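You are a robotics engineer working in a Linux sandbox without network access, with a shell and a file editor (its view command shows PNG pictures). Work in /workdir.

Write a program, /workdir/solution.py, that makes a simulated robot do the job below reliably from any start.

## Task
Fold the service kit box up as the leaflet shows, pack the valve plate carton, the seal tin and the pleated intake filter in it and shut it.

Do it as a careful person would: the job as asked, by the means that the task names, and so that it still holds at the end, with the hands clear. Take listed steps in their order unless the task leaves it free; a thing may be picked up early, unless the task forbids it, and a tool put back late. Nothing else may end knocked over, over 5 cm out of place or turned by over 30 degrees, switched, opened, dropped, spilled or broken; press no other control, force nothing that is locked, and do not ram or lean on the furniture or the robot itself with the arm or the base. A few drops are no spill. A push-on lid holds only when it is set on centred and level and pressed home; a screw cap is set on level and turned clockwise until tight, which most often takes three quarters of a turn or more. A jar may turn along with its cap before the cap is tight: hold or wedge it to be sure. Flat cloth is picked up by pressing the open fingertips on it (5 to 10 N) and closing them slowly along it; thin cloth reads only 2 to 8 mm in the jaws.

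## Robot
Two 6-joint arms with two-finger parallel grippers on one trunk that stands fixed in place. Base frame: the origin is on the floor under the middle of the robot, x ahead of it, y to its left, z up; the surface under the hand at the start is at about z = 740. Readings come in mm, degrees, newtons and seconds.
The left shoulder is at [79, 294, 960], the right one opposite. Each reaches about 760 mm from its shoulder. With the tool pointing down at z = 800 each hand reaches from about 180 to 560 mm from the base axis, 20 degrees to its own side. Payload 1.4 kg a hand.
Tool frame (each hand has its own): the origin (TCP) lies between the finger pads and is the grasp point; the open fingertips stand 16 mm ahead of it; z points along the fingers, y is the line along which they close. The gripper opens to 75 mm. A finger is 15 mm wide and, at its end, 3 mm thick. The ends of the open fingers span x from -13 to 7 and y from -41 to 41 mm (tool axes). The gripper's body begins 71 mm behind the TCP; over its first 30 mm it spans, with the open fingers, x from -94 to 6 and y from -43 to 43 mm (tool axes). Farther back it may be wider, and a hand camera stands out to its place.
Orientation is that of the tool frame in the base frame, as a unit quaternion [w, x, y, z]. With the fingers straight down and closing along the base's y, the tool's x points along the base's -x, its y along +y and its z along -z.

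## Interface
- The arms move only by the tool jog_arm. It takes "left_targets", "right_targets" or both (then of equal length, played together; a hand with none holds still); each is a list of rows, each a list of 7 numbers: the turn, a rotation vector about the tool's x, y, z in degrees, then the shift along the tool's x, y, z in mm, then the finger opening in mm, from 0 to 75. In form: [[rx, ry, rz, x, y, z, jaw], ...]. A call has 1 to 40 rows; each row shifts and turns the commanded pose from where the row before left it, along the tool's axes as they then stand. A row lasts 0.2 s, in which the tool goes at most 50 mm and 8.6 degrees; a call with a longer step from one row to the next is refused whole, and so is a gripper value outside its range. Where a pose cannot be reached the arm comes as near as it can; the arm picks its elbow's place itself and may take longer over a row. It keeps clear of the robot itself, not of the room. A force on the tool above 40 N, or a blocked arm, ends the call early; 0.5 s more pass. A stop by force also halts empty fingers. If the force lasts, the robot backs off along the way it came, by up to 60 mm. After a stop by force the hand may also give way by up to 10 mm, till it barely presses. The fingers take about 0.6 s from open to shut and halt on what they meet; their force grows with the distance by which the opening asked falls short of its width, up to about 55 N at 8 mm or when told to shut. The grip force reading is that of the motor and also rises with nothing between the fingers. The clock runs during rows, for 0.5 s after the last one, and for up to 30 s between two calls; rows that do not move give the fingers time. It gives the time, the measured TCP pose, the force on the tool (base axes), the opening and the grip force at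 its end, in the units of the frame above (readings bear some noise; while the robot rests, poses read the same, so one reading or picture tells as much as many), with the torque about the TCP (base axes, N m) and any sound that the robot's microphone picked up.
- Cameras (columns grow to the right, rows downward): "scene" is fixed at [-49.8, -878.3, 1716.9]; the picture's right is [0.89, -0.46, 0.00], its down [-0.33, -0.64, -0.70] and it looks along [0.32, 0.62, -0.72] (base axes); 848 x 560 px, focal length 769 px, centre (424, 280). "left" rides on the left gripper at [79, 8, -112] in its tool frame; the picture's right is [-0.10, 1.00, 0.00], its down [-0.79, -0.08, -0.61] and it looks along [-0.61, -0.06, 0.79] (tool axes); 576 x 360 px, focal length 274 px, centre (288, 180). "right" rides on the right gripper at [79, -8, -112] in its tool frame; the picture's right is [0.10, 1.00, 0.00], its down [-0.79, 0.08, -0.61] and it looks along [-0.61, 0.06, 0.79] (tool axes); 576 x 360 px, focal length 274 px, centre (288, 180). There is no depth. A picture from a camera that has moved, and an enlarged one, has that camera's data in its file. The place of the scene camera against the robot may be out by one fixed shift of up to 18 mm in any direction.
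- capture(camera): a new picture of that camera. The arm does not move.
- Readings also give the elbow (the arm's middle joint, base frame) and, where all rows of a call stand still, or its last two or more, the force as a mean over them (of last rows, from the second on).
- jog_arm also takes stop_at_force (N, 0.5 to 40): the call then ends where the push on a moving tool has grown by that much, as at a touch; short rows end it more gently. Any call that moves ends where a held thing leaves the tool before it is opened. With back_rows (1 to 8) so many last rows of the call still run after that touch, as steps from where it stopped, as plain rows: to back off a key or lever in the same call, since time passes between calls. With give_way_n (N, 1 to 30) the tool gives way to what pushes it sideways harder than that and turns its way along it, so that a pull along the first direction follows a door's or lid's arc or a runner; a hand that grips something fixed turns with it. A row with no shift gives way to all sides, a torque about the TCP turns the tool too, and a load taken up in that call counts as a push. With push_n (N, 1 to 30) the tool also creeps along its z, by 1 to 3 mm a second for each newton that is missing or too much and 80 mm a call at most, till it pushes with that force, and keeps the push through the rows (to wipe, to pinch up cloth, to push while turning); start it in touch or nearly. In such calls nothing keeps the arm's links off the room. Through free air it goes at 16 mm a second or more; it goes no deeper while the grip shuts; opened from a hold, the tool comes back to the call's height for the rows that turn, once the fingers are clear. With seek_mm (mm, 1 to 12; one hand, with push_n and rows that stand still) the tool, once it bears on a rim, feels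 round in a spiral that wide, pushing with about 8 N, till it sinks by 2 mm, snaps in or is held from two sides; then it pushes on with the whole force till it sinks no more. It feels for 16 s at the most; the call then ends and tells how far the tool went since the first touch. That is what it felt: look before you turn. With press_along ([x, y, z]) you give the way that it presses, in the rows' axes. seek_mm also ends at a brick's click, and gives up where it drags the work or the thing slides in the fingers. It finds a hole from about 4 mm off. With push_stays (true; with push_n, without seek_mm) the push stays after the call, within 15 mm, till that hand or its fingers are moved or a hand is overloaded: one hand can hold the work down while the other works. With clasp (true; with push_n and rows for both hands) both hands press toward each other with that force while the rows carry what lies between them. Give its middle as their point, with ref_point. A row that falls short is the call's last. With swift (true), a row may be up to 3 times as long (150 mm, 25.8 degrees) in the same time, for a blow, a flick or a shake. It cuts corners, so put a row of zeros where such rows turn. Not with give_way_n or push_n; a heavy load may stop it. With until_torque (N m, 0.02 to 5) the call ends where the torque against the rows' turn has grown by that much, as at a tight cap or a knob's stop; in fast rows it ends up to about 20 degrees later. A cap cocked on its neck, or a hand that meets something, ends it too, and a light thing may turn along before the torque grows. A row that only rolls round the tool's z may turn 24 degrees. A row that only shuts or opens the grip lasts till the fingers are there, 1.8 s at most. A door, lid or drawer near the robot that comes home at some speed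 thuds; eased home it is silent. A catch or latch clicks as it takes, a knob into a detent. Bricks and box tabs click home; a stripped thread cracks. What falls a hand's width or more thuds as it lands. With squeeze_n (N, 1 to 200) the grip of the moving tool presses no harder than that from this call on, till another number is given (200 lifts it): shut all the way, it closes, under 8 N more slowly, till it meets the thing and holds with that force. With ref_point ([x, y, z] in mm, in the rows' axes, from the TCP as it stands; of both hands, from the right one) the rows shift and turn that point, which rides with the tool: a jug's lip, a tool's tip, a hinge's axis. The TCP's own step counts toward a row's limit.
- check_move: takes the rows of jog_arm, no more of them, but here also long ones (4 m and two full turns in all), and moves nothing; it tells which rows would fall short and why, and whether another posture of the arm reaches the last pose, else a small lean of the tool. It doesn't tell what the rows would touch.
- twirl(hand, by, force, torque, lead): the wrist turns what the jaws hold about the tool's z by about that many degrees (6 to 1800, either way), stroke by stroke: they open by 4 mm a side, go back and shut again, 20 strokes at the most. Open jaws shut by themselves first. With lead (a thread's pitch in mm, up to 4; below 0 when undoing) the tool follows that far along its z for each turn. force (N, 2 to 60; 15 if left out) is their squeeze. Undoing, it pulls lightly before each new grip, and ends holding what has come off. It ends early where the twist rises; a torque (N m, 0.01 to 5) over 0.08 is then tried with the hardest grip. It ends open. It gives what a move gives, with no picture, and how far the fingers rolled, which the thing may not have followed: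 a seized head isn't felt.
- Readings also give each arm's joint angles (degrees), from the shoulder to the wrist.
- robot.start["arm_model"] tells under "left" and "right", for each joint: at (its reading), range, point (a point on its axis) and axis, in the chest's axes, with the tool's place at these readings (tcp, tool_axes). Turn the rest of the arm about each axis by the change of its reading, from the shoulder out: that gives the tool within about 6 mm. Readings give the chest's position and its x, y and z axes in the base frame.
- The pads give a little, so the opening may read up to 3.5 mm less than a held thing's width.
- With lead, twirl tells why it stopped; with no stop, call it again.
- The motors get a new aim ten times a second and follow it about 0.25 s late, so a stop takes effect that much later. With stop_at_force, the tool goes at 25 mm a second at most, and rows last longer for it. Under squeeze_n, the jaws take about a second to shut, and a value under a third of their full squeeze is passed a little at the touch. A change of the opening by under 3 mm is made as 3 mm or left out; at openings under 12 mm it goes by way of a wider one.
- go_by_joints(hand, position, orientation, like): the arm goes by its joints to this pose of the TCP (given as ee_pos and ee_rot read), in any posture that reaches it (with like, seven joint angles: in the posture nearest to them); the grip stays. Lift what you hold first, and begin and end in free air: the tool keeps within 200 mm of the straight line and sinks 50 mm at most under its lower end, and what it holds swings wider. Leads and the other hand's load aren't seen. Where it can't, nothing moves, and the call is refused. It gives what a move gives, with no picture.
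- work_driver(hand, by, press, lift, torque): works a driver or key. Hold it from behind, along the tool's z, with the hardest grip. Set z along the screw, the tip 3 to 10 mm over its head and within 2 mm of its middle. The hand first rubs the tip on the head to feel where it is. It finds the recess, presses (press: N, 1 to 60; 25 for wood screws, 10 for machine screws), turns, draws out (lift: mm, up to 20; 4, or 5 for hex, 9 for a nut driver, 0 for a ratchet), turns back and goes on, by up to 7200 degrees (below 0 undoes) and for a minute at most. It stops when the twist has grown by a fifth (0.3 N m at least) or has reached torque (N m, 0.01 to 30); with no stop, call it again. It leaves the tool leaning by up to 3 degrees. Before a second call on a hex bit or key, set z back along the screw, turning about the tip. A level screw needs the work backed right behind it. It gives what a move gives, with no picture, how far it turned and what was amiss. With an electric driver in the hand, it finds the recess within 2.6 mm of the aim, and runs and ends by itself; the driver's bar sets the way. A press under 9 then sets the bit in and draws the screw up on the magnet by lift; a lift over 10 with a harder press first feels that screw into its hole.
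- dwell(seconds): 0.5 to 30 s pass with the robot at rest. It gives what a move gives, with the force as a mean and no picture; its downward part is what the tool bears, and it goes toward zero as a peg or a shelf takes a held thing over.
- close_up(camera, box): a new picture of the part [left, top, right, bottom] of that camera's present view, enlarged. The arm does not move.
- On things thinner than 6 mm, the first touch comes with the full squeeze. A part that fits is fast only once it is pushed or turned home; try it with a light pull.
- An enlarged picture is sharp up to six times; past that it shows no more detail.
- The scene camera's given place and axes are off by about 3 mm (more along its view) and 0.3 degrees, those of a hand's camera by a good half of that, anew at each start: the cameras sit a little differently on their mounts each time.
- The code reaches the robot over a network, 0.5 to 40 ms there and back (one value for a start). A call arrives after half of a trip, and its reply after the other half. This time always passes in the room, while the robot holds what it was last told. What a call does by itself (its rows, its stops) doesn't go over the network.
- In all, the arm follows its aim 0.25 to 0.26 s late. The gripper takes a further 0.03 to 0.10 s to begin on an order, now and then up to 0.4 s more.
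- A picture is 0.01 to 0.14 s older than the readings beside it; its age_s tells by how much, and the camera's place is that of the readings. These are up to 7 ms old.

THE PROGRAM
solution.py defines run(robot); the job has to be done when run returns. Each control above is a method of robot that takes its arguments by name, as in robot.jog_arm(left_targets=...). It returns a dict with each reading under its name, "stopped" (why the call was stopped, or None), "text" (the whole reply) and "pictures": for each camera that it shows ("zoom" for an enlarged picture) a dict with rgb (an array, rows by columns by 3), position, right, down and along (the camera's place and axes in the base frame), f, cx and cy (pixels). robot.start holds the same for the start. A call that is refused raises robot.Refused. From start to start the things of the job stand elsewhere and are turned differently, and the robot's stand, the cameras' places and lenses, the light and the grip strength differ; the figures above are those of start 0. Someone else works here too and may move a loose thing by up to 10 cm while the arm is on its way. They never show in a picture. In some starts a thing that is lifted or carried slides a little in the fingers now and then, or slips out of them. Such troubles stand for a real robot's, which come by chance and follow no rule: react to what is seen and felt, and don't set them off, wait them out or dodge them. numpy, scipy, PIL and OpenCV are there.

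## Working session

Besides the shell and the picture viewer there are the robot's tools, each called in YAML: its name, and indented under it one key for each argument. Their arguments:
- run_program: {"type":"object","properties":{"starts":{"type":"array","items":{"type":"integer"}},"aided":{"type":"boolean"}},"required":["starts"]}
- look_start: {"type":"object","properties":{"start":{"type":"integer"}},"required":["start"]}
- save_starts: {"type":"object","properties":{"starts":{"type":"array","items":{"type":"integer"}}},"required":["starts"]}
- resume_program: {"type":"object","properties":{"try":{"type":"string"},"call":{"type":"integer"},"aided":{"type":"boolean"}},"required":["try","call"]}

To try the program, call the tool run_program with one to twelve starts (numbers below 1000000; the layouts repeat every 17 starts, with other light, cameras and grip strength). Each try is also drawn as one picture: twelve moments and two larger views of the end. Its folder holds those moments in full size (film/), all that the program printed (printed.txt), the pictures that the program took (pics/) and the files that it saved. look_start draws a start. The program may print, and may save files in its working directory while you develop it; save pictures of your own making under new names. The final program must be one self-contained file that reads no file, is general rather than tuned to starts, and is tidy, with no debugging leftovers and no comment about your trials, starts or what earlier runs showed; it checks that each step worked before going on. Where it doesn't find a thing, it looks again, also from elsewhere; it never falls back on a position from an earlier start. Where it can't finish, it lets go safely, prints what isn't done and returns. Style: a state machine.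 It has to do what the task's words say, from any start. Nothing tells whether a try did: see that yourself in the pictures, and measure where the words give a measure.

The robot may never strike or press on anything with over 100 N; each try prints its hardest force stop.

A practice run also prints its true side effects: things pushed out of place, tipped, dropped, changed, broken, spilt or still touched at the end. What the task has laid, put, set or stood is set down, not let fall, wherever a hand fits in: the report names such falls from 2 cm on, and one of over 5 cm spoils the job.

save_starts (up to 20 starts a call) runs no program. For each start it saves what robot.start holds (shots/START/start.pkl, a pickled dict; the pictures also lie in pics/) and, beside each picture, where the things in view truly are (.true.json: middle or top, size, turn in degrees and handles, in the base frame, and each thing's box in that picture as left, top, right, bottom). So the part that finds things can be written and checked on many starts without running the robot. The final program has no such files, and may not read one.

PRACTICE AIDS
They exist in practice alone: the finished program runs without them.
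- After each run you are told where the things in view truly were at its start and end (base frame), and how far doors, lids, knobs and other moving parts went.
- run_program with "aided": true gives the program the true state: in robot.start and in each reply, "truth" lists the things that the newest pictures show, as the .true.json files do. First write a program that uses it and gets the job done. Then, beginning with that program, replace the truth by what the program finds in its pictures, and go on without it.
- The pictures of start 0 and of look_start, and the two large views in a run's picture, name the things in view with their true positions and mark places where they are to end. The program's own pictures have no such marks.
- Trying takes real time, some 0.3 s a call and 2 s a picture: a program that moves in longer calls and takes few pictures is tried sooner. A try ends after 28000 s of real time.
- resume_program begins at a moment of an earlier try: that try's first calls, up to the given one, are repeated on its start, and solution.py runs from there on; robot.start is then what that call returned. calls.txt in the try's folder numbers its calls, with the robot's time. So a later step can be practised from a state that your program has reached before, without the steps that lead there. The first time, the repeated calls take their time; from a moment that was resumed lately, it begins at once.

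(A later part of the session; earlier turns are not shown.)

```bash
cd /workdir && cat src/p4.py && sed -n 298,326p src/p5.py
```

```text
# ---------------------------------------------------------------- basic moves at the bench

class Bench:
    """What is known of the things on the table, and the basic moves among them."""

    # where a hand surveys from: x, y to its own side, lean, how far it looks to its own side
    OUTLOOKS = [(255, 230, 4, 0), (360, 230, 12, 0), (300, 160, 6, 50), (330, 330, 14, 0),
                (400, 410, 12, 50), (400, 410, 12, -70)]
    GRID = np.dstack([*np.meshgrid(np.arange(150, 700, 10), np.arange(-700, 701, 10)),
                      np.full((141, 55), TABLE)])

    def __init__(self, robot):
        self.rig = Rig(robot)
        self.arms = self.rig.arms
        self.belief = Belief(self.arms)
        self.items, self.packed, self.surveyed = {}, set(), False
        self.bare = np.zeros(self.GRID.shape[:2], bool)  # where the mat has been seen
        self.doing = dict.fromkeys(HANDS)  # 'parked', or how that hand holds the card down
        self.near = 1  # the sign of the box's x that faces the robot
        self.front, self.rear = HANDS  # the hands on the side of the front wall and of the lid

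    def own_side(self, hand):
        return 1 if hand == self.rear else -1

    def way(self, spot, lean=(0, 0), camera=None, push=(0, 0, 0), jaw=None, finger=None, gap=None,
            frame=None):
        """A way point in the box's frame, or in another.

        The hand's top leans toward +x and +y by lean, and its camera stands toward camera, else
        toward the robot. At spot is the fingertip on the side of finger, else the middle of both.
        """
        frame = self.belief.box if frame is None else frame
        z = -unit([*np.tan(np.radians(lean)), 1])
        y = unit(np.cross(z, [*((self.near, 0) if camera is None else camera), 0]))
        axes, point = np.column_stack([np.cross(y, z), y, z]), TIP
        if finger is not None:
            point = TIP + [0, np.sign(y[:2] @ finger) * (jaw if gap is None else gap) / 2, 0]
        return Way(frame @ pose(axes, spot - axes @ point), point, frame[:3, :3] @ push, jaw)

    def upright(self, x, y, z, lean=0, yaw=0):
        return self.way([x, y, z], (-lean, 0), (-cos(yaw), -sin(yaw)), jaw=75, frame=on_table(0, 0, 0))

    def go(self, hand, *ways, **options):
        self.doing[hand] = None
        self.rig.move({hand: ways}, **options)

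    def card_points(self):
        frames = panel_frames(self.belief.angles)
        return np.vstack([apply(self.belief.box @ frames[name], EDGES[name][0]) for name in PANELS])

    def cleared(self, arm, joints, card, jaw=None):
        """The way point at these joints, raised clear of the box, the items and the stand."""
        tool = arm.tool(joints)
        tips = apply(tool, [TIP + [0, 37, 0], TIP - [0, 37, 0]])
        away = np.linalg.norm(card[:, :2] - tips.mean(0)[:2], axis=1)
        height = max(TABLE + np.interp(tool[0, 3], [260, 300], [75, 45]),
                     (card[:, 2] + 22 - np.maximum(away - 80, 0)).max())
        tool[2, 3] += max(0, height - tips[:, 2].min())
        return Way(arm.tool(arm.solve(tool, joints)[0]), jaw=jaw)

    def fly(self, hand, way, rest=2, speed=40):
        """Up, across by the joints and down to a way point."""
        arm, card = self.arms[hand], self.card_points()
        first, last = arm.wanted, arm.reach(way.tool)
        between = np.linspace(first, last, 2 + int(abs(last - first).max() / 9))[1:]
        path = [self.cleared(arm, joints, card, way.jaw) for joints in between]
        unload = [arm.way()] if arm.push.any() else []
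        self.go(hand, *unload, self.cleared(arm, first, card), *path, way, speed=speed, swing=8.4,
                rest=rest)

    def park(self, hand):
        if self.doing[hand] != 'parked':
            self.fly(hand, self.upright(290, 380 if hand == 'left' else -380, 170), rest=0)
            self.doing[hand] = 'parked'

    def look(self, hand):
        """Bring the belief up to date; if the box is not recognised, look from higher up."""
        if not self.belief.update(self.rig.picture(hand)):
            way = self.arms[hand].way()
            self.go(hand, way.raised(90), rest=2)
            require(self.belief.update(self.rig.picture(hand)), 'the box is not to be seen')

    def hover(self, hand, way):
        """Fly to a way point by the box and look, till the hand is there by what it sees."""
        for _ in range(3):
            box = self.belief.box
            self.fly(hand, way)
            self.look(hand)
            way = way.moved(self.belief.box @ inverse(box))
            require(norm((self.belief.box - box)[:3, 3]) < 35, 'the box has moved')
            if norm(way.spot - self.arms[hand].spot) < 12:
                return
        raise Trouble(f'the {hand} hand does not get to the box')

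    def holding_way(self, hand, hold, z, force=0):
        """The hand leans to its own side; if the arm needs it, also toward the robot, or it rolls."""
        (x, y, lean), side = hold, 1 if hand == 'left' else -1
        frame = on_table(*apply(self.belief.box, [x, y, 0])[:2], 0)

        def way(leans, camera, z, force=0):
            push = -force * np.r_[np.divide(leans, 140), 1]
            return self.way([0, 0, z], leans, camera, push, 0, frame=frame)

        stances = [((tilt, side * lean), (-1, 0)) for tilt in (0, -12, -24)]
        stances.insert(1, ((0, side * max(lean, 36)), (0, side)))
        stance = max(stances, key=lambda s: min(8, self.arms[hand].ease(way(*s, 3), way(*s, 75))))
        return way(*stance, z, force)

    def hold(self, hand, hold, force=20):
        """Hold the card down with shut fingers; hold is x, y and their lean to the hand's side."""
        if self.doing[hand] != hold:
            self.hover(hand, self.holding_way(hand, hold, 75))
            self.go(hand, self.holding_way(hand, hold, 24), speed=20, rest=2)
            self.rig.settle(hand)
            self.go(hand, *[self.holding_way(hand, hold, 3, f) for f in (0, 6)], speed=4, rest=1)
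            self.go(hand, self.holding_way(hand, hold, 3, force))
            self.doing[hand] = hold

    def approach(self, hand, way, hold=None):
        """Bring a hand to a way point, with the other holding the card down, or else parked."""
        other = opposite(hand)
        if hold is None or self.doing[other] != hold:
            self.park(other)
            if hold:
                self.fly(hand, way, rest=0)
                self.hold(other, hold)
        self.hover(hand, way)

    def survey(self):
        """Look over the table with both hands till the box and all loose items are found."""
        first = not self.belief.found
        pictures = [Picture(hand, self.rig.robot.start['pictures'][hand]) for hand in HANDS * first]
        for hand in HANDS * (not first):
            self.park(hand)
        self.items, seen, looked = {}, set(), []
        for i, (x, y, lean, yaw) in enumerate(self.OUTLOOKS):
            self.doing = dict.fromkeys(HANDS)
            with contextlib.suppress(Trouble):
                self.rig.move({'left': [self.upright(x, y, 250, lean, yaw)],
                               'right': [self.upright(x, -y, 250, lean, -yaw)]}, 45, 8, rest=2)
            pictures += [self.rig.picture(hand) for hand in HANDS]
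            if i == 0:
                continue
            for arm in self.arms.values() if first and i == 1 else ():
                arm.lens = true_mount(arm.mount, [p for p in pictures if p.hand == arm.hand])
            seen |= {picture.hand for picture in pictures if self.belief.update(picture, not first)}
            looked, pictures = looked + pictures, []
            if len(seen) == 2 and self.find_items(looked):
                break
        require(len(seen) == 2, 'the box is not to be seen')
        if not self.surveyed and cos(self.belief.place[2]) > 0:
            self.near, self.front, self.rear = -1, 'right', 'left'
        self.surveyed = True

    def find_items(self, pictures):
        """Note where the mat is bare and where the loose items lie. Returns whether all were seen."""
        sightings = {name: [] for name in ITEMS if name not in self.packed}
        for picture in pictures:
            picture.camera = self.belief.camera(picture, self.belief.state)
            self.bare |= picture.from_above(picture.mat, self.GRID) > 0.5
            for name, seen in sightings.items():
                seen += picture.sightings(name)
        self.items = {name: max(seen, key=lambda sighting: sighting[1])[0]
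                      for name, seen in sightings.items() if seen}
        return len(self.items) == len(sightings)


class Station:
    """Way points across the crease of a side, a wing or the flap: r outward from it, z upward."""

    def __init__(self, bench, hand, name, along, lean=0):
        _, point, axis, outline = PANELS[name]
        self.bench, self.out = bench, np.array([-axis[1], axis[0]])
        self.origin = point * abs(self.out) + along * np.abs(axis)
        self.width = ((outline - self.origin) @ self.out).max()
        self.camera = np.array([bench.near, 0] if name == 'flap' else [0, bench.own_side(hand)])
        self.lean = lean * self.camera

    def way(self, r, z, tilt, finger, jaw, push=(0, 0), gap=None):
        """The hand's top tilts outward; finger is 1 for the outer tip, -1 the inner, 0 between."""
        return self.bench.way([*(self.origin + r * self.out), z], self.lean + tilt * self.out,
                              self.camera, [*(push[0] * self.out), push[1]], jaw, finger * self.out, gap)
            if reached >= stop or reached > stop - 16 and gain > 1.3:
                break
        rest = max(first, 0.65 * reached - 8 * (reached < 100))
        if 'side' in name and reached > 100:  # the longer a crease is held, the less it springs back
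            self.go(hand, arc(136, 2), speed=6)
            self.rig.wait(12)
            rest = 81
        self.rig.wait(3 if reached > 100 else 1)
        self.belief.expect({name: rest}, 8)
        out = width * cos(rest) + 12
        self.go(hand, arm.way().raised(4), way(out, top + 3), way(out, 70), speed=15, rest=2)

    # ------------------------------------------------------------ moving the box

    @property
    def home(self):
        """The place where the hands best reach what is still to be folded."""
        far_side = self.belief.angles[signed('side', -self.near)]
        return np.array([366 if far_side < 45 else 386, -25 * self.near, 90 + 90 * self.near])

    def at_home(self, exactly):
        x, y, yaw = self.belief.place - self.home
        return abs(x) < (12 if exactly else 40) and abs(y) < (25 if exactly else 35) and abs(wrap(yaw)) < 8

    def wall_way(self, name, hand, z, jaw):
        return Station(self, hand, name, 35 * self.own_side(hand), 15).way(4, z, 5, 0, jaw)

    def easiest_drag(self, names):
        def ease(name, hand):
```

```bash
cd /workdir && cat dev/tail.py && cat build.py && cat dev/st.sh && diff bak/src_083/p5.py src/p5.py | head -120
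```

```text
# ---- development tail: logs to files, snapshots, resume
import sys, pickle, glob, traceback, time
RESUME=None; STOP=None; HOOK=None; EXTRA=None
TRUE={'front':'front wall','top':'wall top','inner':'inner wall','back':'back wall','lid':'lid','flap':'lid flap','side+':'right side','side-':'left side','front ear+':'right front ear','front ear-':'left front ear','back ear+':'right back ear','back ear-':'left back ear','wing+':'right lid wing','wing-':'left lid wing'}
LONG={'carton':'valve plate carton','tin':'seal tin','filter':'pleated intake filter'}
class Dev:
    n=0; truth={}; shown={}; job=None; log=None; snaps={}; looks={}; clock=0; states=0; troubles=[]; moves=[]
def out(*a): print(*a,file=Dev.log,flush=True)
def I(v): return ','.join(f'{x:.0f}' for x in v).replace('-0,','0,')
def brief(n): return n.replace('front ear','fe').replace('back ear','be')
def tang(): return {k:Dev.truth[n]['now'] for k,n in TRUE.items() if n in Dev.truth}
def changes():
    o=''; now={k:np.array([v]) for k,v in tang().items()}
    for k,n in {'box':'service kit box',**LONG}.items():
        t=Dev.truth.get(n)
        if t: now[k]=np.array([*t['centre'],t['yaw']%360 if k=='box' else t['tilt']])
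        if abs(v-Dev.shown.get(k,0)).max()>(2.5 if len(v)>1 else 1.9): Dev.shown[k]=v; o+=f' {brief(k)}={I(v)}'
    return o
class Proxy:
    def __init__(s,robot): s.r=robot; s.start=robot.start; s.Refused=robot.Refused; s.take(robot.start)
    def take(s,r):
        for t in r.get('truth',[]): Dev.truth[t['name'].replace('service kit box ','')]=t
        Dev.clock=r.get('clock',Dev.clock)
    def __getattr__(s,name):
        def f(**k):
            r=getattr(s.r,name)(**k); Dev.n+=1; s.take(r)
            odd=[l for l in r['text'].split('\n') if l and name in('jog_arm','dwell') and not re.match(r'(left|right)(_| joints allow)|chest|clock|stops so',l)]
            if odd: out('  TEXT',Dev.n,*[re.sub(r'approached as far as the arm can|; the commanded pose is now the measured one|\(the readings.*?\)','',l) for l in odd])
            return r
        return f
def caller():
    f=sys._getframe(2); names=[]
    while f:
        if f.f_code.co_name in vars(Job) or f.f_code.co_name in('hold','park','survey'): names.append(f'{f.f_code.co_name}:{f.f_lineno}')
        f=f.f_back
    return names[0] if names else '?'
def logged(name):
    real=getattr(Rig,name)
    def f(s,first,*a,**k):
        try: return real(s,first,*a,**k)
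        finally:
            B=Dev.job.belief.box; o=f' {Dev.n} {caller()}'+('' if name=='move' else ' '+name)
            for h in (first if name=='move' else [first] if name!='wait' else []):
                arm=s.arms[h]; p=apply(arm.tool(arm.joints),arm.point); o+=f' {h[0]}[{I(apply(inverse(B),p))}] e[{I((p-arm.way().spot)@B[:3,:3])}]'+(f' f[{I(arm.push@B[:3,:3])}]' if arm.push.any() else '')+f' g{arm.gap:.0f}'
                if not arm.push.any() and abs(arm.sent-arm.joints).max()>4: o+=f' lag[{I(arm.sent-arm.joints)}]'
            out(o+' |'+changes())
            if HOOK: HOOK(Dev.job,o)
    setattr(Rig,name,f)
for _n in('move','grip','wait'): logged(_n)
def _update(s,picture,wide=False,real=Belief.update):
    arm=s.arms[picture.hand]; doubted=[n for d in s.doubts.values() for n in d]; t0=time.time()
    Dev.looks[Dev.n,picture.hand]=copy.deepcopy(dict(belief={k:v for k,v in vars(s).items() if k!='arms'},arm={k:v for k,v in vars(arm).items() if k!='chain'},true=tang()))
    ok=real(s,picture,wide); r,w=picture.agreement(*s.view(picture,s.state)); t=Dev.truth.get('service kit box'); T=tang()
    o=f"  look {Dev.n} {picture.hand[0]} {'' if ok else 'FAILED '}{r.sum()}/{w.sum()}"+(f" box{I(np.r_[s.place[:2]-t['centre'][:2],wrap(s.place[2]-t['yaw'])])}" if t else f' at {I(s.place)}')
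    o+=''.join(f' {brief(n)}={v:.0f}'+(f'({T[n]:.0f})' if n in T else '') for n,v in s.angles.items() if n in doubted or abs(v-T.get(n,v))>6)
    out(o+(f' {time.time()-t0:.0f}s' if time.time()-t0>2 else '')); return ok
Belief.update=_update
def zoom(job,p,half=100):
    c=Dev.scene; d=apply(job.belief.box,p)-c['position']; z=d@c['along']; u=np.array([c['cx']+c['f']*(d@c['right'])/z,c['cy']+c['f']*(d@c['down'])/z]); k=min(half*c['f']/norm(d),270)
    x=np.clip(u[0],k*1.5,848-k*1.5); y=np.clip(u[1],k,560-k); job.rig.call('close_up',camera='scene',box=[int(b) for b in (x-k*1.5,y-k,x+k*1.5,y+k)])
def snapshot(job):
    Dev.snaps[Dev.n]=pickle.dumps(dict(job={k:v for k,v in vars(job).items() if k not in('rig','arms','belief','put_back')},belief={k:v for k,v in vars(job.belief).items() if k!='arms'},
        arms={h:{k:v for k,v in vars(a).items() if k!='chain'} for h,a in job.arms.items()},chains={h:vars(a.chain) for h,a in job.arms.items()},scene=Dev.scene))
def _next(s,real=Job.next_state):
    snapshot(s); state=real(s); name=state and ' '.join(map(str,[state[0].__name__,*state[1:]])); Dev.states+=1
    out(f'== {Dev.n} t={Dev.clock:.0f} {name}'+(f' items {[(k,I(v)) for k,v in s.items.items()]}' if state and state[0].__name__ in('move_aside','pack') else ''))
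    if STOP and state and STOP(s,name): return None
    return state
Job.next_state=_next
def _recover(s,real=Job.recover):
    out('TROUBLE',Dev.n,sys.exc_info()[1]); Dev.troubles.append(1); real(s)
Job.recover=_recover
def run(robot):
    Dev.log=open('log.txt','w'); robot=Proxy(robot)
    if RESUME:
        best=None
        for f in sorted(f for r in RESUME.split(',') for f in glob.glob(f'/workdir/runs/{r}*/snaps.pkl')):
            S=pickle.load(open(f,'rb'))
            for k,v in S.items():
                A=pickle.loads(v)['arms']; e=sum(norm(A[h]['reading'][:3,3]-robot.start[h+'_ee_pos']) for h in HANDS)
                if not best or e<best[0]-1e-6: best=e,f,S,k
        snaps=best[2]; Dev.n=best[3]; d=pickle.loads(snaps[Dev.n]); Dev.scene=d['scene']; out('RESUME',best[1],Dev.n,round(best[0],2))
        job=Job.__new__(Job); job.rig=Rig.__new__(Rig); job.rig.robot=robot; job.arms=job.rig.arms={}; job.put_back=None
        for h in HANDS:
            a=job.arms[h]=Arm.__new__(Arm); vars(a).update(d['arms'][h]); a.chain=Chain.__new__(Chain); vars(a.chain).update(d['chains'][h])
        job.belief=Belief(job.arms); vars(job.belief).update(d['belief']); vars(job).update(d['job']); Dev.snaps={k:v for k,v in snaps.items() if k<=Dev.n}
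    else:
        job=Job(robot); Dev.scene={k:v for k,v in robot.start['pictures']['scene'].items() if k!='rgb'}
    Dev.job=job
    if hasattr(type(robot.r),'bind'): robot.r.bind(job)
    try:
        if EXTRA: EXTRA(job)
        else: job.run()
    except Exception: traceback.print_exc(file=sys.stdout); traceback.print_exc(file=Dev.log)
    snapshot(job); pickle.dump(Dev.snaps,open('snaps.pkl','wb')); pickle.dump(Dev.looks,open('looks.pkl','wb'))
    out('END',Dev.n,Dev.clock,{brief(k):round(v) for k,v in tang().items()}); print('end: calls',Dev.n,'clock',Dev.clock,'states',Dev.states)
#!/usr/bin/env python3
"""build.py [dev [RUN CALL]] [extra.py] -> solution.py"""
import sys
a=sys.argv[1:]; s=''.join(open(f'/workdir/src/p{i}.py').read() for i in range(1,6))
if a and a[0]=='dev':
    s+='\n\n'+open('/workdir/dev/tail.py').read()
    for x in a[1:]:
        s+=open(x).read() if x.endswith('.py') else x+'\n'
open('/workdir/solution.py','w').write(s); print(len(s.split('\n')),'lines')
#!/bin/bash
# st.sh RUN_START pattern [nth]: the log of the nth state matching pattern
awk -v p="$2" -v n="${3:-1}" '/^== /{on=0; if($0~p && ++k==n) on=1} on' /workdir/runs/$1*/log.txt | cut -c1-${W:-150}
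408c408
<         """With the strip on top of the front wall held flat, bend the inner wall up."""
---
>         """With the front wall held flat, bend the crease at its top."""
411,412c411,412
<         def way(y, z, push=(0, 0)):
<             return self.way([-10 * self.near, y, z], (0, -48), push=(0, *push), jaw=0)
---
>         def way(y, z, push=(0, 0), lean=34):
>             return self.way([-10 * self.near, y, z], (0, -lean), push=(0, *push), jaw=0)
418,423c418,422
<         self.hold(self.rear, (19 * self.near, -121, 22), 14)
<         self.belief.doubt({'front': (0, 30), 'inner': (0, 80)})
<         self.go(hand, way(-160, 13, (2, 3)), way(-152, 19, (4, 3.5)), way(-143, 25, (5, 2.5)),
<                 way(-132, 29, (5.5, 1)), speed=5)
<         for y, z in ((-122, 29), (-116, 28)):
<             self.rig.track(hand, way(y, z), 8)
---
>         self.hold(self.rear, (19 * self.near, -99, 28), 16)
>         self.belief.doubt({'front': (0, 30), 'top': (0, 80)})
>         self.go(hand, way(-156, 14, (2, 1)), way(-146, 24, (4, 2)), way(-134, 33, (5, 1)), speed=5)
>         for y, z in ((-122, 37), (-112, 35), (-106, 32)):
>             self.rig.track(hand, way(y, z, lean=38), 9)
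425,426c424,425
<         self.belief.expect({'front': 11, 'top': 3, 'inner': 49}, 4)
<         self.go(hand, way(-147, 31), way(-172, 25), speed=15)
---
>         self.belief.expect({'front': 12, 'top': 60, 'inner': 3}, 5)
>         self.go(hand, way(-142, 34), way(-167, 25), speed=15)
438c437
<         self.go(hand, way(-172, 22), way(-141, 4), speed=15, rest=2)
---
>         self.go(hand, way(-165, 22), way(-138, 4), speed=15, rest=2)
441,443c440,442
<         self.go(hand, way(-128, 4), way(-125, 4, (2, 1.5)), way(-121, 12, (3, 3)),
<                 way(-112, 24, (3, 2)), speed=5)
<         for y, z, lean in ((-100, 32, 36), (-89, 36, 38), (-82, 37, 40), (-79, 38, 42)):
---
>         self.go(hand, way(-124, 4), way(-121, 5, (2, 1)), way(-117, 12, (3, 2)),
>                 way(-109, 22, (3, 2)), speed=5)
>         for y, z, lean in ((-98, 30, 36), (-89, 35, 38), (-85, 36, 40)):
446c445
<         self.belief.expect({'front': 43}, 5)
---
>         self.belief.expect({'front': 39}, 5)
466c465
<         self.belief.doubt({'front': (30, 90), 'top': (0, 60), 'inner': (30, 90)})
---
>         self.belief.doubt({'front': (30, 90), 'top': (15, 75), 'inner': (0, 75)})
468,470c467,469
<         self.go(hand, way((-44, 78), (-83, 39), (1.5, -1.5)), speed=6)
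<         self.go(hand, way((-37, 67), (-78, 38), (1, -4)), speed=5)
<         self.go(hand, way((-36, 57), (-77, 38), (0, -5)), speed=5)
---
>         self.go(hand, way((-46, 75), (-85, 38), (1.5, -1.5)), speed=6)
>         self.go(hand, way((-37, 64), (-80, 38), (1, -4)), speed=5)
>         self.go(hand, way((-33, 54), (-78, 37), (0, -5)), speed=5)
472,473c471,472
<             self.go(hand, way((-38, 43), (-77, 35), (-1, -push)), speed=5, rest=1, squeeze_n=20)
<             if arm.spot[2] < TABLE + 46:
---
>             self.go(hand, way((-35, 41), (-77, 34), (0, -push)), speed=5, rest=1, squeeze_n=20)
>             if arm.spot[2] < TABLE + 47:
475,477c474,476
<         self.go(hand, way((-45, 32), (-77, 29), (-1, -7)), speed=5)
<         self.go(hand, middle(-62, 23, 27, 7), middle(-61, 7, 27, 8), speed=4, rest=1)
<         require(arm.spot[2] < TABLE + 18, 'the inner wall does not go down')
---
>         self.go(hand, way((-44, 30), (-77, 28), (0, -8)), speed=5)
>         self.go(hand, middle(-61, 20, 29, 8), middle(-61, 7, 28, 9), speed=4, rest=1)
>         require(arm.spot[2] < TABLE + 24, 'the inner wall does not go down')
```

```bash
cd /workdir && grep -n "TEXT\|TROUBLE" runs/083_start7/log.txt | cut -c1-330 | head -30; W=200 dev/st.sh 083_start7 curl | head -60
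```

```text
18:TROUBLE 13 the carton is not where it was
231:  TEXT 229 left hand out of reach, : row 1 (row 1: the arm would meet the other arm; short by 4.0 mm and 0.0 degrees)
250:TROUBLE 247 the left hand does not get to the box
274:TROUBLE 272 the left hand does not get to the box
== 215 t=382 curl
 216 curl:1479 l[-9,-202,44] e[1,0,-1] g0 |
  look 217 l 109/15 box8,0,-0
 218 curl:1482 l[-9,-163,11] e[1,1,1] g0 |
 219 hold:995 r[19,-124,78] e[0,-3,3] g0 |
  look 220 r 51/0 box7,0,-0
 221 hold:996 r[16,-123,26] e[-3,-2,2] g0 |
 225 hold:998 r[19,-124,5] e[0,-3,2] f[0,-1,-6] g0 | front=6 top=10 inner=11 box=380,-21,748,176
 226 hold:999 r[20,-124,3] e[1,-3,0] f[0,-2,-14] g0 |
 227 curl:1485 l[-10,-130,32] e[0,2,3] f[0,6,1] g0 | inner=70
 228 curl:1488 l[-10,-122,33] e[0,0,4] f[0,6,0] g0 | inner=85
  TEXT 229 left hand out of reach, : row 1 (row 1: the arm would meet the other arm; short by 4.0 mm and 0.0 degrees)
 230 curl:1488 r[19,-121,3] e[0,0,0] f[0,-2,-14] g0 | front=3 inner=90 box=380,-21,745,176
 231 curl:1488 l[-15,-115,36] e[-5,1,8] f[0,8,-1] g0 | top=7 inner=96 side-=84 fe-=85
 232 curl:1489 wait |
 233 curl:1491 l[-11,-150,34] e[-1,22,9] g0 | top=2 inner=54
```

```bash
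cd /workdir && ls runs/083_start7
```

```text
calls.txt
film
film.png
log.txt
looks.pkl
pics
printed.txt
snaps.pkl
solution.py
```

```bash
cd /workdir && sed -n 226,280p runs/083_start7/log.txt | cut -c1-200; grep -n "" runs/083_start7/calls.txt | sed -n 228,236p | cut -c1-400
```

```text
 221 hold:996 r[16,-123,26] e[-3,-2,2] g0 |
 225 hold:998 r[19,-124,5] e[0,-3,2] f[0,-1,-6] g0 | front=6 top=10 inner=11 box=380,-21,748,176
 226 hold:999 r[20,-124,3] e[1,-3,0] f[0,-2,-14] g0 |
 227 curl:1485 l[-10,-130,32] e[0,2,3] f[0,6,1] g0 | inner=70
 228 curl:1488 l[-10,-122,33] e[0,0,4] f[0,6,0] g0 | inner=85
  TEXT 229 left hand out of reach, : row 1 (row 1: the arm would meet the other arm; short by 4.0 mm and 0.0 degrees)
 230 curl:1488 r[19,-121,3] e[0,0,0] f[0,-2,-14] g0 | front=3 inner=90 box=380,-21,745,176
 231 curl:1488 l[-15,-115,36] e[-5,1,8] f[0,8,-1] g0 | top=7 inner=96 side-=84 fe-=85
 232 curl:1489 wait |
 233 curl:1491 l[-11,-150,34] e[-1,22,9] g0 | top=2 inner=54
== 233 t=412 raise_front
 234 park:956 r[72,364,168] e[2,-2,-2] g75 | front=9 side-=81 fe-=79 box=381,-22,742,177
 235 raise_front:1500 l[12,-151,79] e[4,21,9] g75 lag[-2,2,0,0,4,0] |
 236 hold:995 r[25,15,74] e[0,1,-1] g0 |
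  look 237 r 128/0 box7,1,-1 front=10(9) inner=49(54)
 238 hold:996 r[28,14,22] e[3,0,-2] g0 |
 240 hold:998 r[26,14,3] e[1,0,0] f[0,-1,-6] g0 |
 241 hold:999 r[28,14,2] e[2,0,-1] f[0,-3,-20] g0 |
 242 raise_front:1500 l[10,-152,80] e[1,20,10] g75 |
  look 243 l 130/0 box7,0,-1
 244 raise_front:1500 l[10,-152,79] e[2,20,9] g75 |
  look 245 l 106/0 box7,0,-1
 246 raise_front:1500 l[10,-152,80] e[2,20,10] g75 |
  look 247 l 111/0 box7,0,-1
TROUBLE 247 the left hand does not get to the box
 248 withdraw:1156 l[10,-152,80] e[2,20,10] g75 |
 249 park:956 l[120,-384,166] e[-5,10,-4] g75 lag[0,-1,0,1,5,1] |
 250 park:956 r[72,362,169] e[-1,-1,-1] g75 |
 251 survey:1022 l[153,-238,254] e[3,4,4] g75 r[119,214,248] e[0,-2,-2] g75 |
 254 survey:1022 l[48,-242,253] e[3,8,3] g75 lag[0,3,-2,0,4,1] r[16,208,245] e[3,-1,-5] g75 |
  look 256 l 266/12 box9,1,-1
  look 256 r 313/0 box9,0,-1
  look 256 l 145/10 box9,1,-1
  look 256 r 174/0 box10,-1,-1
== 256 t=445 raise_front
 257 park:956 r[79,361,170] e[2,-1,-0] g75 |
 258 raise_front:1500 l[11,-155,79] e[3,17,9] g75 |
 259 hold:995 r[25,17,74] e[0,3,-1] g0 |
  look 260 r 143/0 box9,0,-1
 261 hold:996 r[24,17,23] e[-1,3,-1] g0 |
 265 hold:998 r[24,15,4] e[-1,1,1] f[0,-1,-6] g0 |
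 266 hold:999 r[26,15,2] e[1,1,-1] f[0,-3,-20] g0 |
 267 raise_front:1500 l[10,-152,80] e[2,19,10] g75 |
  look 268 l 91/0 box9,-1,-1
 269 raise_front:1500 l[10,-153,79] e[2,18,9] g75 |
  look 270 l 117/2 box8,-1,-1
 271 raise_front:1500 l[14,-153,77] e[6,18,7] g75 |
  look 272 l 129/0 box8,-1,-1
TROUBLE 272 the left hand does not get to the box
 273 withdraw:1156 l[14,-153,76] e[6,18,7] g75 |
 274 park:956 l[121,-383,164] e[-4,12,-6] g75 lag[0,-1,0,1,4,1] |
 275 park:956 r[77,361,169] e[1,-1,-1] g75 |
 276 survey:1022 l[148,-236,255] e[-2,8,5] g75 r[121,215,249] e[0,-1,-1] g75 |
 279 survey:1022 l[49,-242,254] e[3,9,4] g75 lag[0,2,-2,0,4,1] r[16,207,249] e[0,-2,-1] g75 |
  look 281 l 267/10 box9,1,-0
228:228 404.3 s jog_arm
229:229 405.1 s jog_arm
230:230 406.0 s jog_arm
231:231 406.9 s jog_arm
232:232 410.4 s dwell
233:233 411.9 s jog_arm
234:234 417.3 s jog_arm
235:235 419.0 s jog_arm
236:236 422.7 s jog_arm
```

```bash
cd /workdir && grep -h "TEXT" runs/08*/log.txt runs/07*/log.txt | sed 's/TEXT [0-9]*//; s/[0-9.]\+/N/g' | sort | uniq -c | sort -rn | cut -c1-330 | head -30
```

```text
      8    left hand out of reach, : row N (row N: the arm would meet the other arm; short by N mm and N degrees)
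      3    stopped in row N (right hand): the held thing left the tool
      3    stopped in row N (right hand): the force on the tool passed its limit at N N 
      2    stopped in row N (left hand): the force on the tool passed its limit at N N 
      2    right hand out of reach, : row N (row N: the arm would meet the other arm; short by N mm and N degrees)
      1    right hand out of reach, : row N (row N: the arm would meet the other arm; short by N mm and N degrees) the left forearm leant on something, up to N N
      1    right hand out of reach, : row N (row N: joint N at its end (N is at the shoulder); short by N mm and N degrees)
      1    heard: click, click
```

```bash
cd /workdir && for s in 5 11 13; do echo "--- $s"; n=$(grep -n "TEXT.*stopped" runs/083_start$s/log.txt | head -1 | cut -d: -f1); sed -n "$((n-4)),$((n+26))p" runs/083_start$s/log.txt | cut -c1-190; done
```

```text
--- 5
 223 roll:1540 l[9,-42,32] e[1,3,-0] f[0,-1,-7] g33 | top=20 inner=111 side+=84
 224 roll:1541 l[9,-60,24] e[1,1,17] f[0,0,-8] g27 | top=29 inner=116 side-=85
TROUBLE 224 the inner wall does not go down
 225 withdraw:1156 l[6,-54,13] e[-2,7,6] g40 | front=87 top=22 inner=110 side+=86
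  TEXT 226 stopped in row 6 (right hand): the force on the tool passed its limit at 40 N 
 226 park:956 l[6,-66,55] e[0,0,0] g75 | front=49 top=15 inner=69 side+=82 side-=81 fe+=81 fe-=80 box=358,-13,742,181
 227 park:956 r[39,350,164] e[-20,-1,-6] g75 lag[5,-6,3,1,11,3] | front=40 top=13 fe+=79 box=355,-18,742,182
 228 withdraw:1156 l[12,-69,47] e[6,-3,-8] g75 |
 229 park:956 l[92,-403,161] e[6,6,-9] g74 | inner=65
 230 survey:1022 l[122,-252,242] e[6,5,-8] g74 r[86,213,268] e[-13,11,18] g75 lag[12,1,1,1,12,10] |
 233 survey:1022 l[19,-257,237] e[8,4,-13] g74 lag[-1,2,-4,1,1,-2] r[-15,209,262] e[-9,10,12] g75 lag[8,1,2,-1,12,5] |
  look 235 l 232/2 box4,-13,-3 front=43(41) top=4(13) inner=47(65)
  look 235 r 340/2 box4,-14,-3
  look 235 l 183/0 box4,-13,-3 top=19(13) inner=59(65)
  look 235 r 164/1 box4,-15,-3 top=19(13) inner=59(65)
 236 survey:1022 l[67,-186,241] e[5,6,-9] g74 r[43,141,278] e[-15,12,28] g75 lag[10,1,3,0,10,8] |
  look 238 l 130/0 box4,-15,-3 top=20(13) inner=59(65)
  look 238 r 193/0 box4,-15,-3 top=20(13) inner=59(65)
 239 survey:1022 l[37,-359,242] e[3,3,-8] g74 r[13,308,249] e[-12,10,-1] g75 lag[8,-2,3,-1,11,4] |
  look 241 l 162/0 box4,-15,-3
  look 241 r 161/0 box4,-15,-3
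 242 survey:1022 l[-25,-442,233] e[9,1,-17] g74 lag[0,3,-6,3,0,0] r[-54,384,229] e[-7,7,-21] g75 lag[5,-5,3,0,10,4] |
  look 244 l FAILED 0/0 box4,-15,-3
  look 244 r FAILED 0/0 box4,-15,-3
== 244 t=439 roll
 245 park:956 r[48,345,156] e[-16,-4,-14] g75 lag[5,-6,4,-1,11,3] |
 246 roll:1526 l[10,-102,100] e[2,3,-12] g74 |
 247 hold:995 r[9,0,125] e[-16,-14,50] g0 lag[3,6,2,-1,7,0] |
  look 248 r 106/0 box4,-14,-3
 249 hold:995 r[8,1,123] e[-17,-13,48] g0 lag[3,6,2,-1,7,0] |
  look 250 r 111/0 box3,-13,-3
--- 11
 272 roll:1537 r[-9,-43,42] e[-1,-5,-1] f[0,-1,-18] g39 | top=14 inner=105
 273 roll:1540 r[-8,-43,41] e[0,2,9] f[0,-1,-7] g32 | inner=107 side-=83
 274 roll:1541 r[-9,-58,34] e[-1,3,27] f[0,0,-8] g27 | top=21 inner=113 side+=84
TROUBLE 274 the inner wall does not go down
  TEXT 275 stopped in row 17 (right hand): the held thing left the tool
 276 park:956 l[-77,356,175] e[3,1,5] g75 | top=34 inner=120 side+=87 side-=87 box=380,27,741,3
 277 withdraw:1156 r[-10,-61,9] e[-2,0,2] g37 | front=86 top=14 inner=116 box=379,21,746,3
 278 park:956 r[-107,-406,173] e[5,-1,3] g75 | front=51 inner=70 side-=82 fe-=81 box=397,41,742,3
 279 survey:1022 l[-120,207,253] e[1,1,3] g75 r[-134,-256,263] e[7,-3,13] g75 lag[3,0,1,0,4,4] |
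 282 survey:1022 l[-21,203,247] e[-4,2,-3] g75 r[-33,-259,257] e[4,-1,7] g75 lag[2,1,1,-1,4,1] |
  look 284 l 403/17 box5,-2,-1 front=55(51) top=17(14) inner=61(70) fe+=78(89)
  look 284 r 302/0 box7,-3,-1 fe+=78(89)
  look 284 l 254/12 box7,-2,-1 fe+=79(89)
  look 284 r 194/0 box7,-2,-1 fe+=79(89)
== 284 t=492 move_aside tin items [('carton', '314,-493,67'), ('tin', '564,279,0'), ('filter', '451,381,0')]
 285 park:956 r[-123,-411,174] e[7,3,4] g75 | side+=81
 286 pick:1197 l[161,250,81] e[-1,2,1] g75 | fe+=80
  look 287 l 78/0 box7,-2,-1
 288 pick:1197 l[168,246,45] e[-1,6,-0] g75 |
  look 289 l 69/0 box7,-3,-1
 290 pick:1210 l[168,234,31] e[-3,-1,-1] g75 |
 294 pick:1212 l[171,234,6] e[0,0,2] g75 |
 295 pick:1213 grip l[174,234,4] e[3,0,0] g52 |
 296 set_down:1222 l[190,236,24] e[-3,1,-1] g52 | tin=574,283,770,1
 300 set_down:1224 l[192,234,14] e[-1,-1,2] g52 | tin=576,281,759,1
 301 set_down:1225 l[189,234,4] e[-4,-1,2] f[0,0,-3] g52 | tin=573,281,750,0
 302 set_down:1229 grip l[188,232,4] e[-4,-3,2] f[0,0,-3] g63 |
 303 set_down:1230 l[193,232,70] e[0,-3,-5] g63 |
 304 set_down:1231 l[191,232,85] e[-2,-3,-5] g75 |
== 304 t=521 roll
 305 park:956 l[-101,343,173] e[0,-3,3] g75 |
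--- 13
 259 roll:1537 r[-12,-40,45] e[-4,-2,2] f[0,-1,-12] g40 | top=11 inner=101
 260 roll:1537 r[-12,-41,42] e[-4,-3,-1] f[0,-1,-15] g40 | top=13 inner=104 side+=82 side-=82
 261 roll:1537 r[-12,-42,39] e[-4,-4,-4] f[0,-1,-18] g40 | top=15 inner=107
 262 roll:1540 r[-12,-42,38] e[-4,3,6] f[0,-1,-7] g32 | top=18
  TEXT 263 stopped in row 8 (right hand): the held thing left the tool
 264 roll:1541 r[-12,-57,27] e[-4,4,20] f[0,0,-8] g27 | top=26 inner=116 side+=85 side-=85
TROUBLE 264 the inner wall does not go down
  TEXT 265 stopped in row 6 (right hand): the held thing left the tool
 266 park:956 l[-81,362,170] e[2,1,0] g75 | top=33 inner=122 fe+=90 fe-=90 box=385,11,741,1
 267 withdraw:1156 r[-12,-60,7] e[-4,1,0] g39 | front=86 top=22 inner=108 box=384,6,743,0
 268 park:956 r[-102,-399,180] e[5,0,10] g75 | top=15 inner=72 side-=82 fe-=81 box=401,26,742,1
 269 survey:1022 l[-122,211,251] e[1,0,1] g75 r[-131,-253,264] e[6,-5,14] g75 lag[4,0,2,-1,4,4] | front=51
 272 survey:1022 l[-15,209,249] e[2,0,-1] g75 r[-33,-254,258] e[0,-2,8] g75 |
  look 274 l 392/16 box0,8,1 front=55(51) top=18(15) inner=62(72) fe+=78(89)
  look 274 r 304/0 box1,8,1 fe+=78(89)
  look 274 l 241/13 box1,9,1 fe+=78(89)
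  look 274 r 223/1 box1,8,1 fe+=78(89)
 275 survey:1022 l[-96,131,252] e[2,2,2] g75 r[-104,-191,269] e[6,-1,19] g75 |
  look 277 l 234/1 box1,8,1 fe+=79(89)
  look 277 r 103/0 box0,8,1 fe+=79(89)
 278 survey:1022 l[-59,299,250] e[0,1,0] g75 r[-84,-361,259] e[3,0,9] g75 |
  look 280 l 189/7 box1,9,1 fe+=79(89)
  look 280 r 266/2 box1,8,1 fe+=77(89)
 281 survey:1022 l[14,376,248] e[0,0,-2] g75 r[-17,-443,252] e[3,0,2] g75 |
  look 283 l FAILED 0/0 box1,8,1 fe+=77(89)
  look 283 r FAILED 0/0 box1,8,1 fe+=77(89)
 284 survey:1022 l[15,377,248] e[1,2,-2] g75 r[-16,-445,255] e[4,-1,5] g75 |
  look 286 l 226/1 box0,9,1 fe+=77(89)
  look 286 r 118/0 box0,8,1 fe+=77(89)
== 286 t=496 roll
 287 park:956 l[-96,350,170] e[0,-1,-0] g75 | side+=82
```

```bash
cd /workdir && grep -rh "commanded pose" runs/0[0-7]*/printed.txt runs/0[0-7]*/log.txt 2>/dev/null | sed 's/[0-9.]\+/N/g' | cut -c1-400 | sort | uniq -c | sort -rn | head -20; grep -rh "approached as far" runs/0[0-7]*/printed.txt 2>/dev/null | sed 's/[0-9.]\+/N/g' | cut -c1-400 | sort | uniq -c | sort -rn | head
```

```text
      4 TEXT N ['stopped in row N (right hand): the force on the tool passed its limit at N N (the readings are from after the stop); the commanded pose is now the measured one']
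      3 TROUBLE stopped in row N (right hand): the force on the tool passed its limit at N N (the readings are from after the stop); the commanded pose is now the measured one
      2 roll failed: stopped in row N (left hand): the force on the tool passed its limit at N N (the readings are from after the stop); the commanded pose is now the measured one
      2 TROUBLE N stopped in row N (left hand): the force on the tool passed its limit at N N (the readings are from after the stop); the commanded pose is now the measured one
      1 curl failed: stopped in row N (right hand): the force on the tool passed its limit at N N (the readings are from after the stop); the commanded pose is now the measured one
      1 TROUBLE wing+ stopped in row N (right hand): the force on the tool passed its limit at N N (the readings are from after the stop); the commanded pose is now the measured one
      1 TROUBLE stopped in row N (right hand): the held thing left the tool; the commanded pose is now the measured one
      1 TROUBLE stopped in row N (right hand): the arm was blocked (hand on something outside); the commanded pose is now the measured one
      1 TROUBLE stopped in row N (left hand): the held thing left the tool; the commanded pose is now the measured one
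      1 TROUBLE stopped in row N (left hand): the arm was blocked (hand on something outside); the commanded pose is now the measured one
      1 TROUBLE N stopped in row N (right hand): the force on the tool passed its limit at N N (the readings are from after the stop); the commanded pose is now the measured one
      1 TEXT ['stops so far: N, the hardest at N N', 'stopped in row N (right hand): the force on the tool passed its limit at N N (the readings are from after the stop); the commanded pose is now the measured one']
      1 TEXT N ['stopped in row N (right hand): the held thing left the tool; the commanded pose is now the measured one']
      1 TEXT N ['stopped in row N (right hand): the arm was blocked (hand on something outside); the commanded pose is now the measured one']
      1 TEXT N ['stopped in row N (left hand): the held thing left the tool; the commanded pose is now the measured one']
      1 TEXT N ['stopped in row N (left hand): the arm was blocked (hand on something outside); the commanded pose is now the measured one']
      1 STOP stopped in row N (right hand): the force on the tool passed its limit at N N (the readings are from after the stop); the commanded pose is now the measured one
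     11 TEXT ['left hand out of reach, approached as far as the arm can: row N (row N: the arm would meet the other arm; short by N mm and N degrees)']
      5 TROUBLE right hand out of reach, approached as far as the arm can: row N (row N: the arm would meet the other arm; short by N mm and N degrees)
      5 TEXT N ['right hand out of reach, approached as far as the arm can: row N (row N: the arm would meet the other arm; short by N mm and N degrees)']
      3 TROUBLE left hand out of reach, approached as far as the arm can: row N (row N: the arm would meet the other arm; short by N mm and N degrees)
      3 TEXT N ['left hand out of reach, approached as far as the arm can: row N (row N: the arm would meet the other arm; short by N mm and N degrees)']
      2 TEXT N ["right hand out of reach, approached as far as the arm can: row N (row N: the arm would meet the robot's body; short by N mm and N degrees)"]
      1 TROUBLE side+ right hand out of reach, approached as far as the arm can: row N (row N: the arm would meet the robot's body; short by N mm and N degrees)
      1 TROUBLE right hand out of reach, approached as far as the arm can: row N (row N: the arm would meet the robot's body; short by N mm and N degrees)
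```

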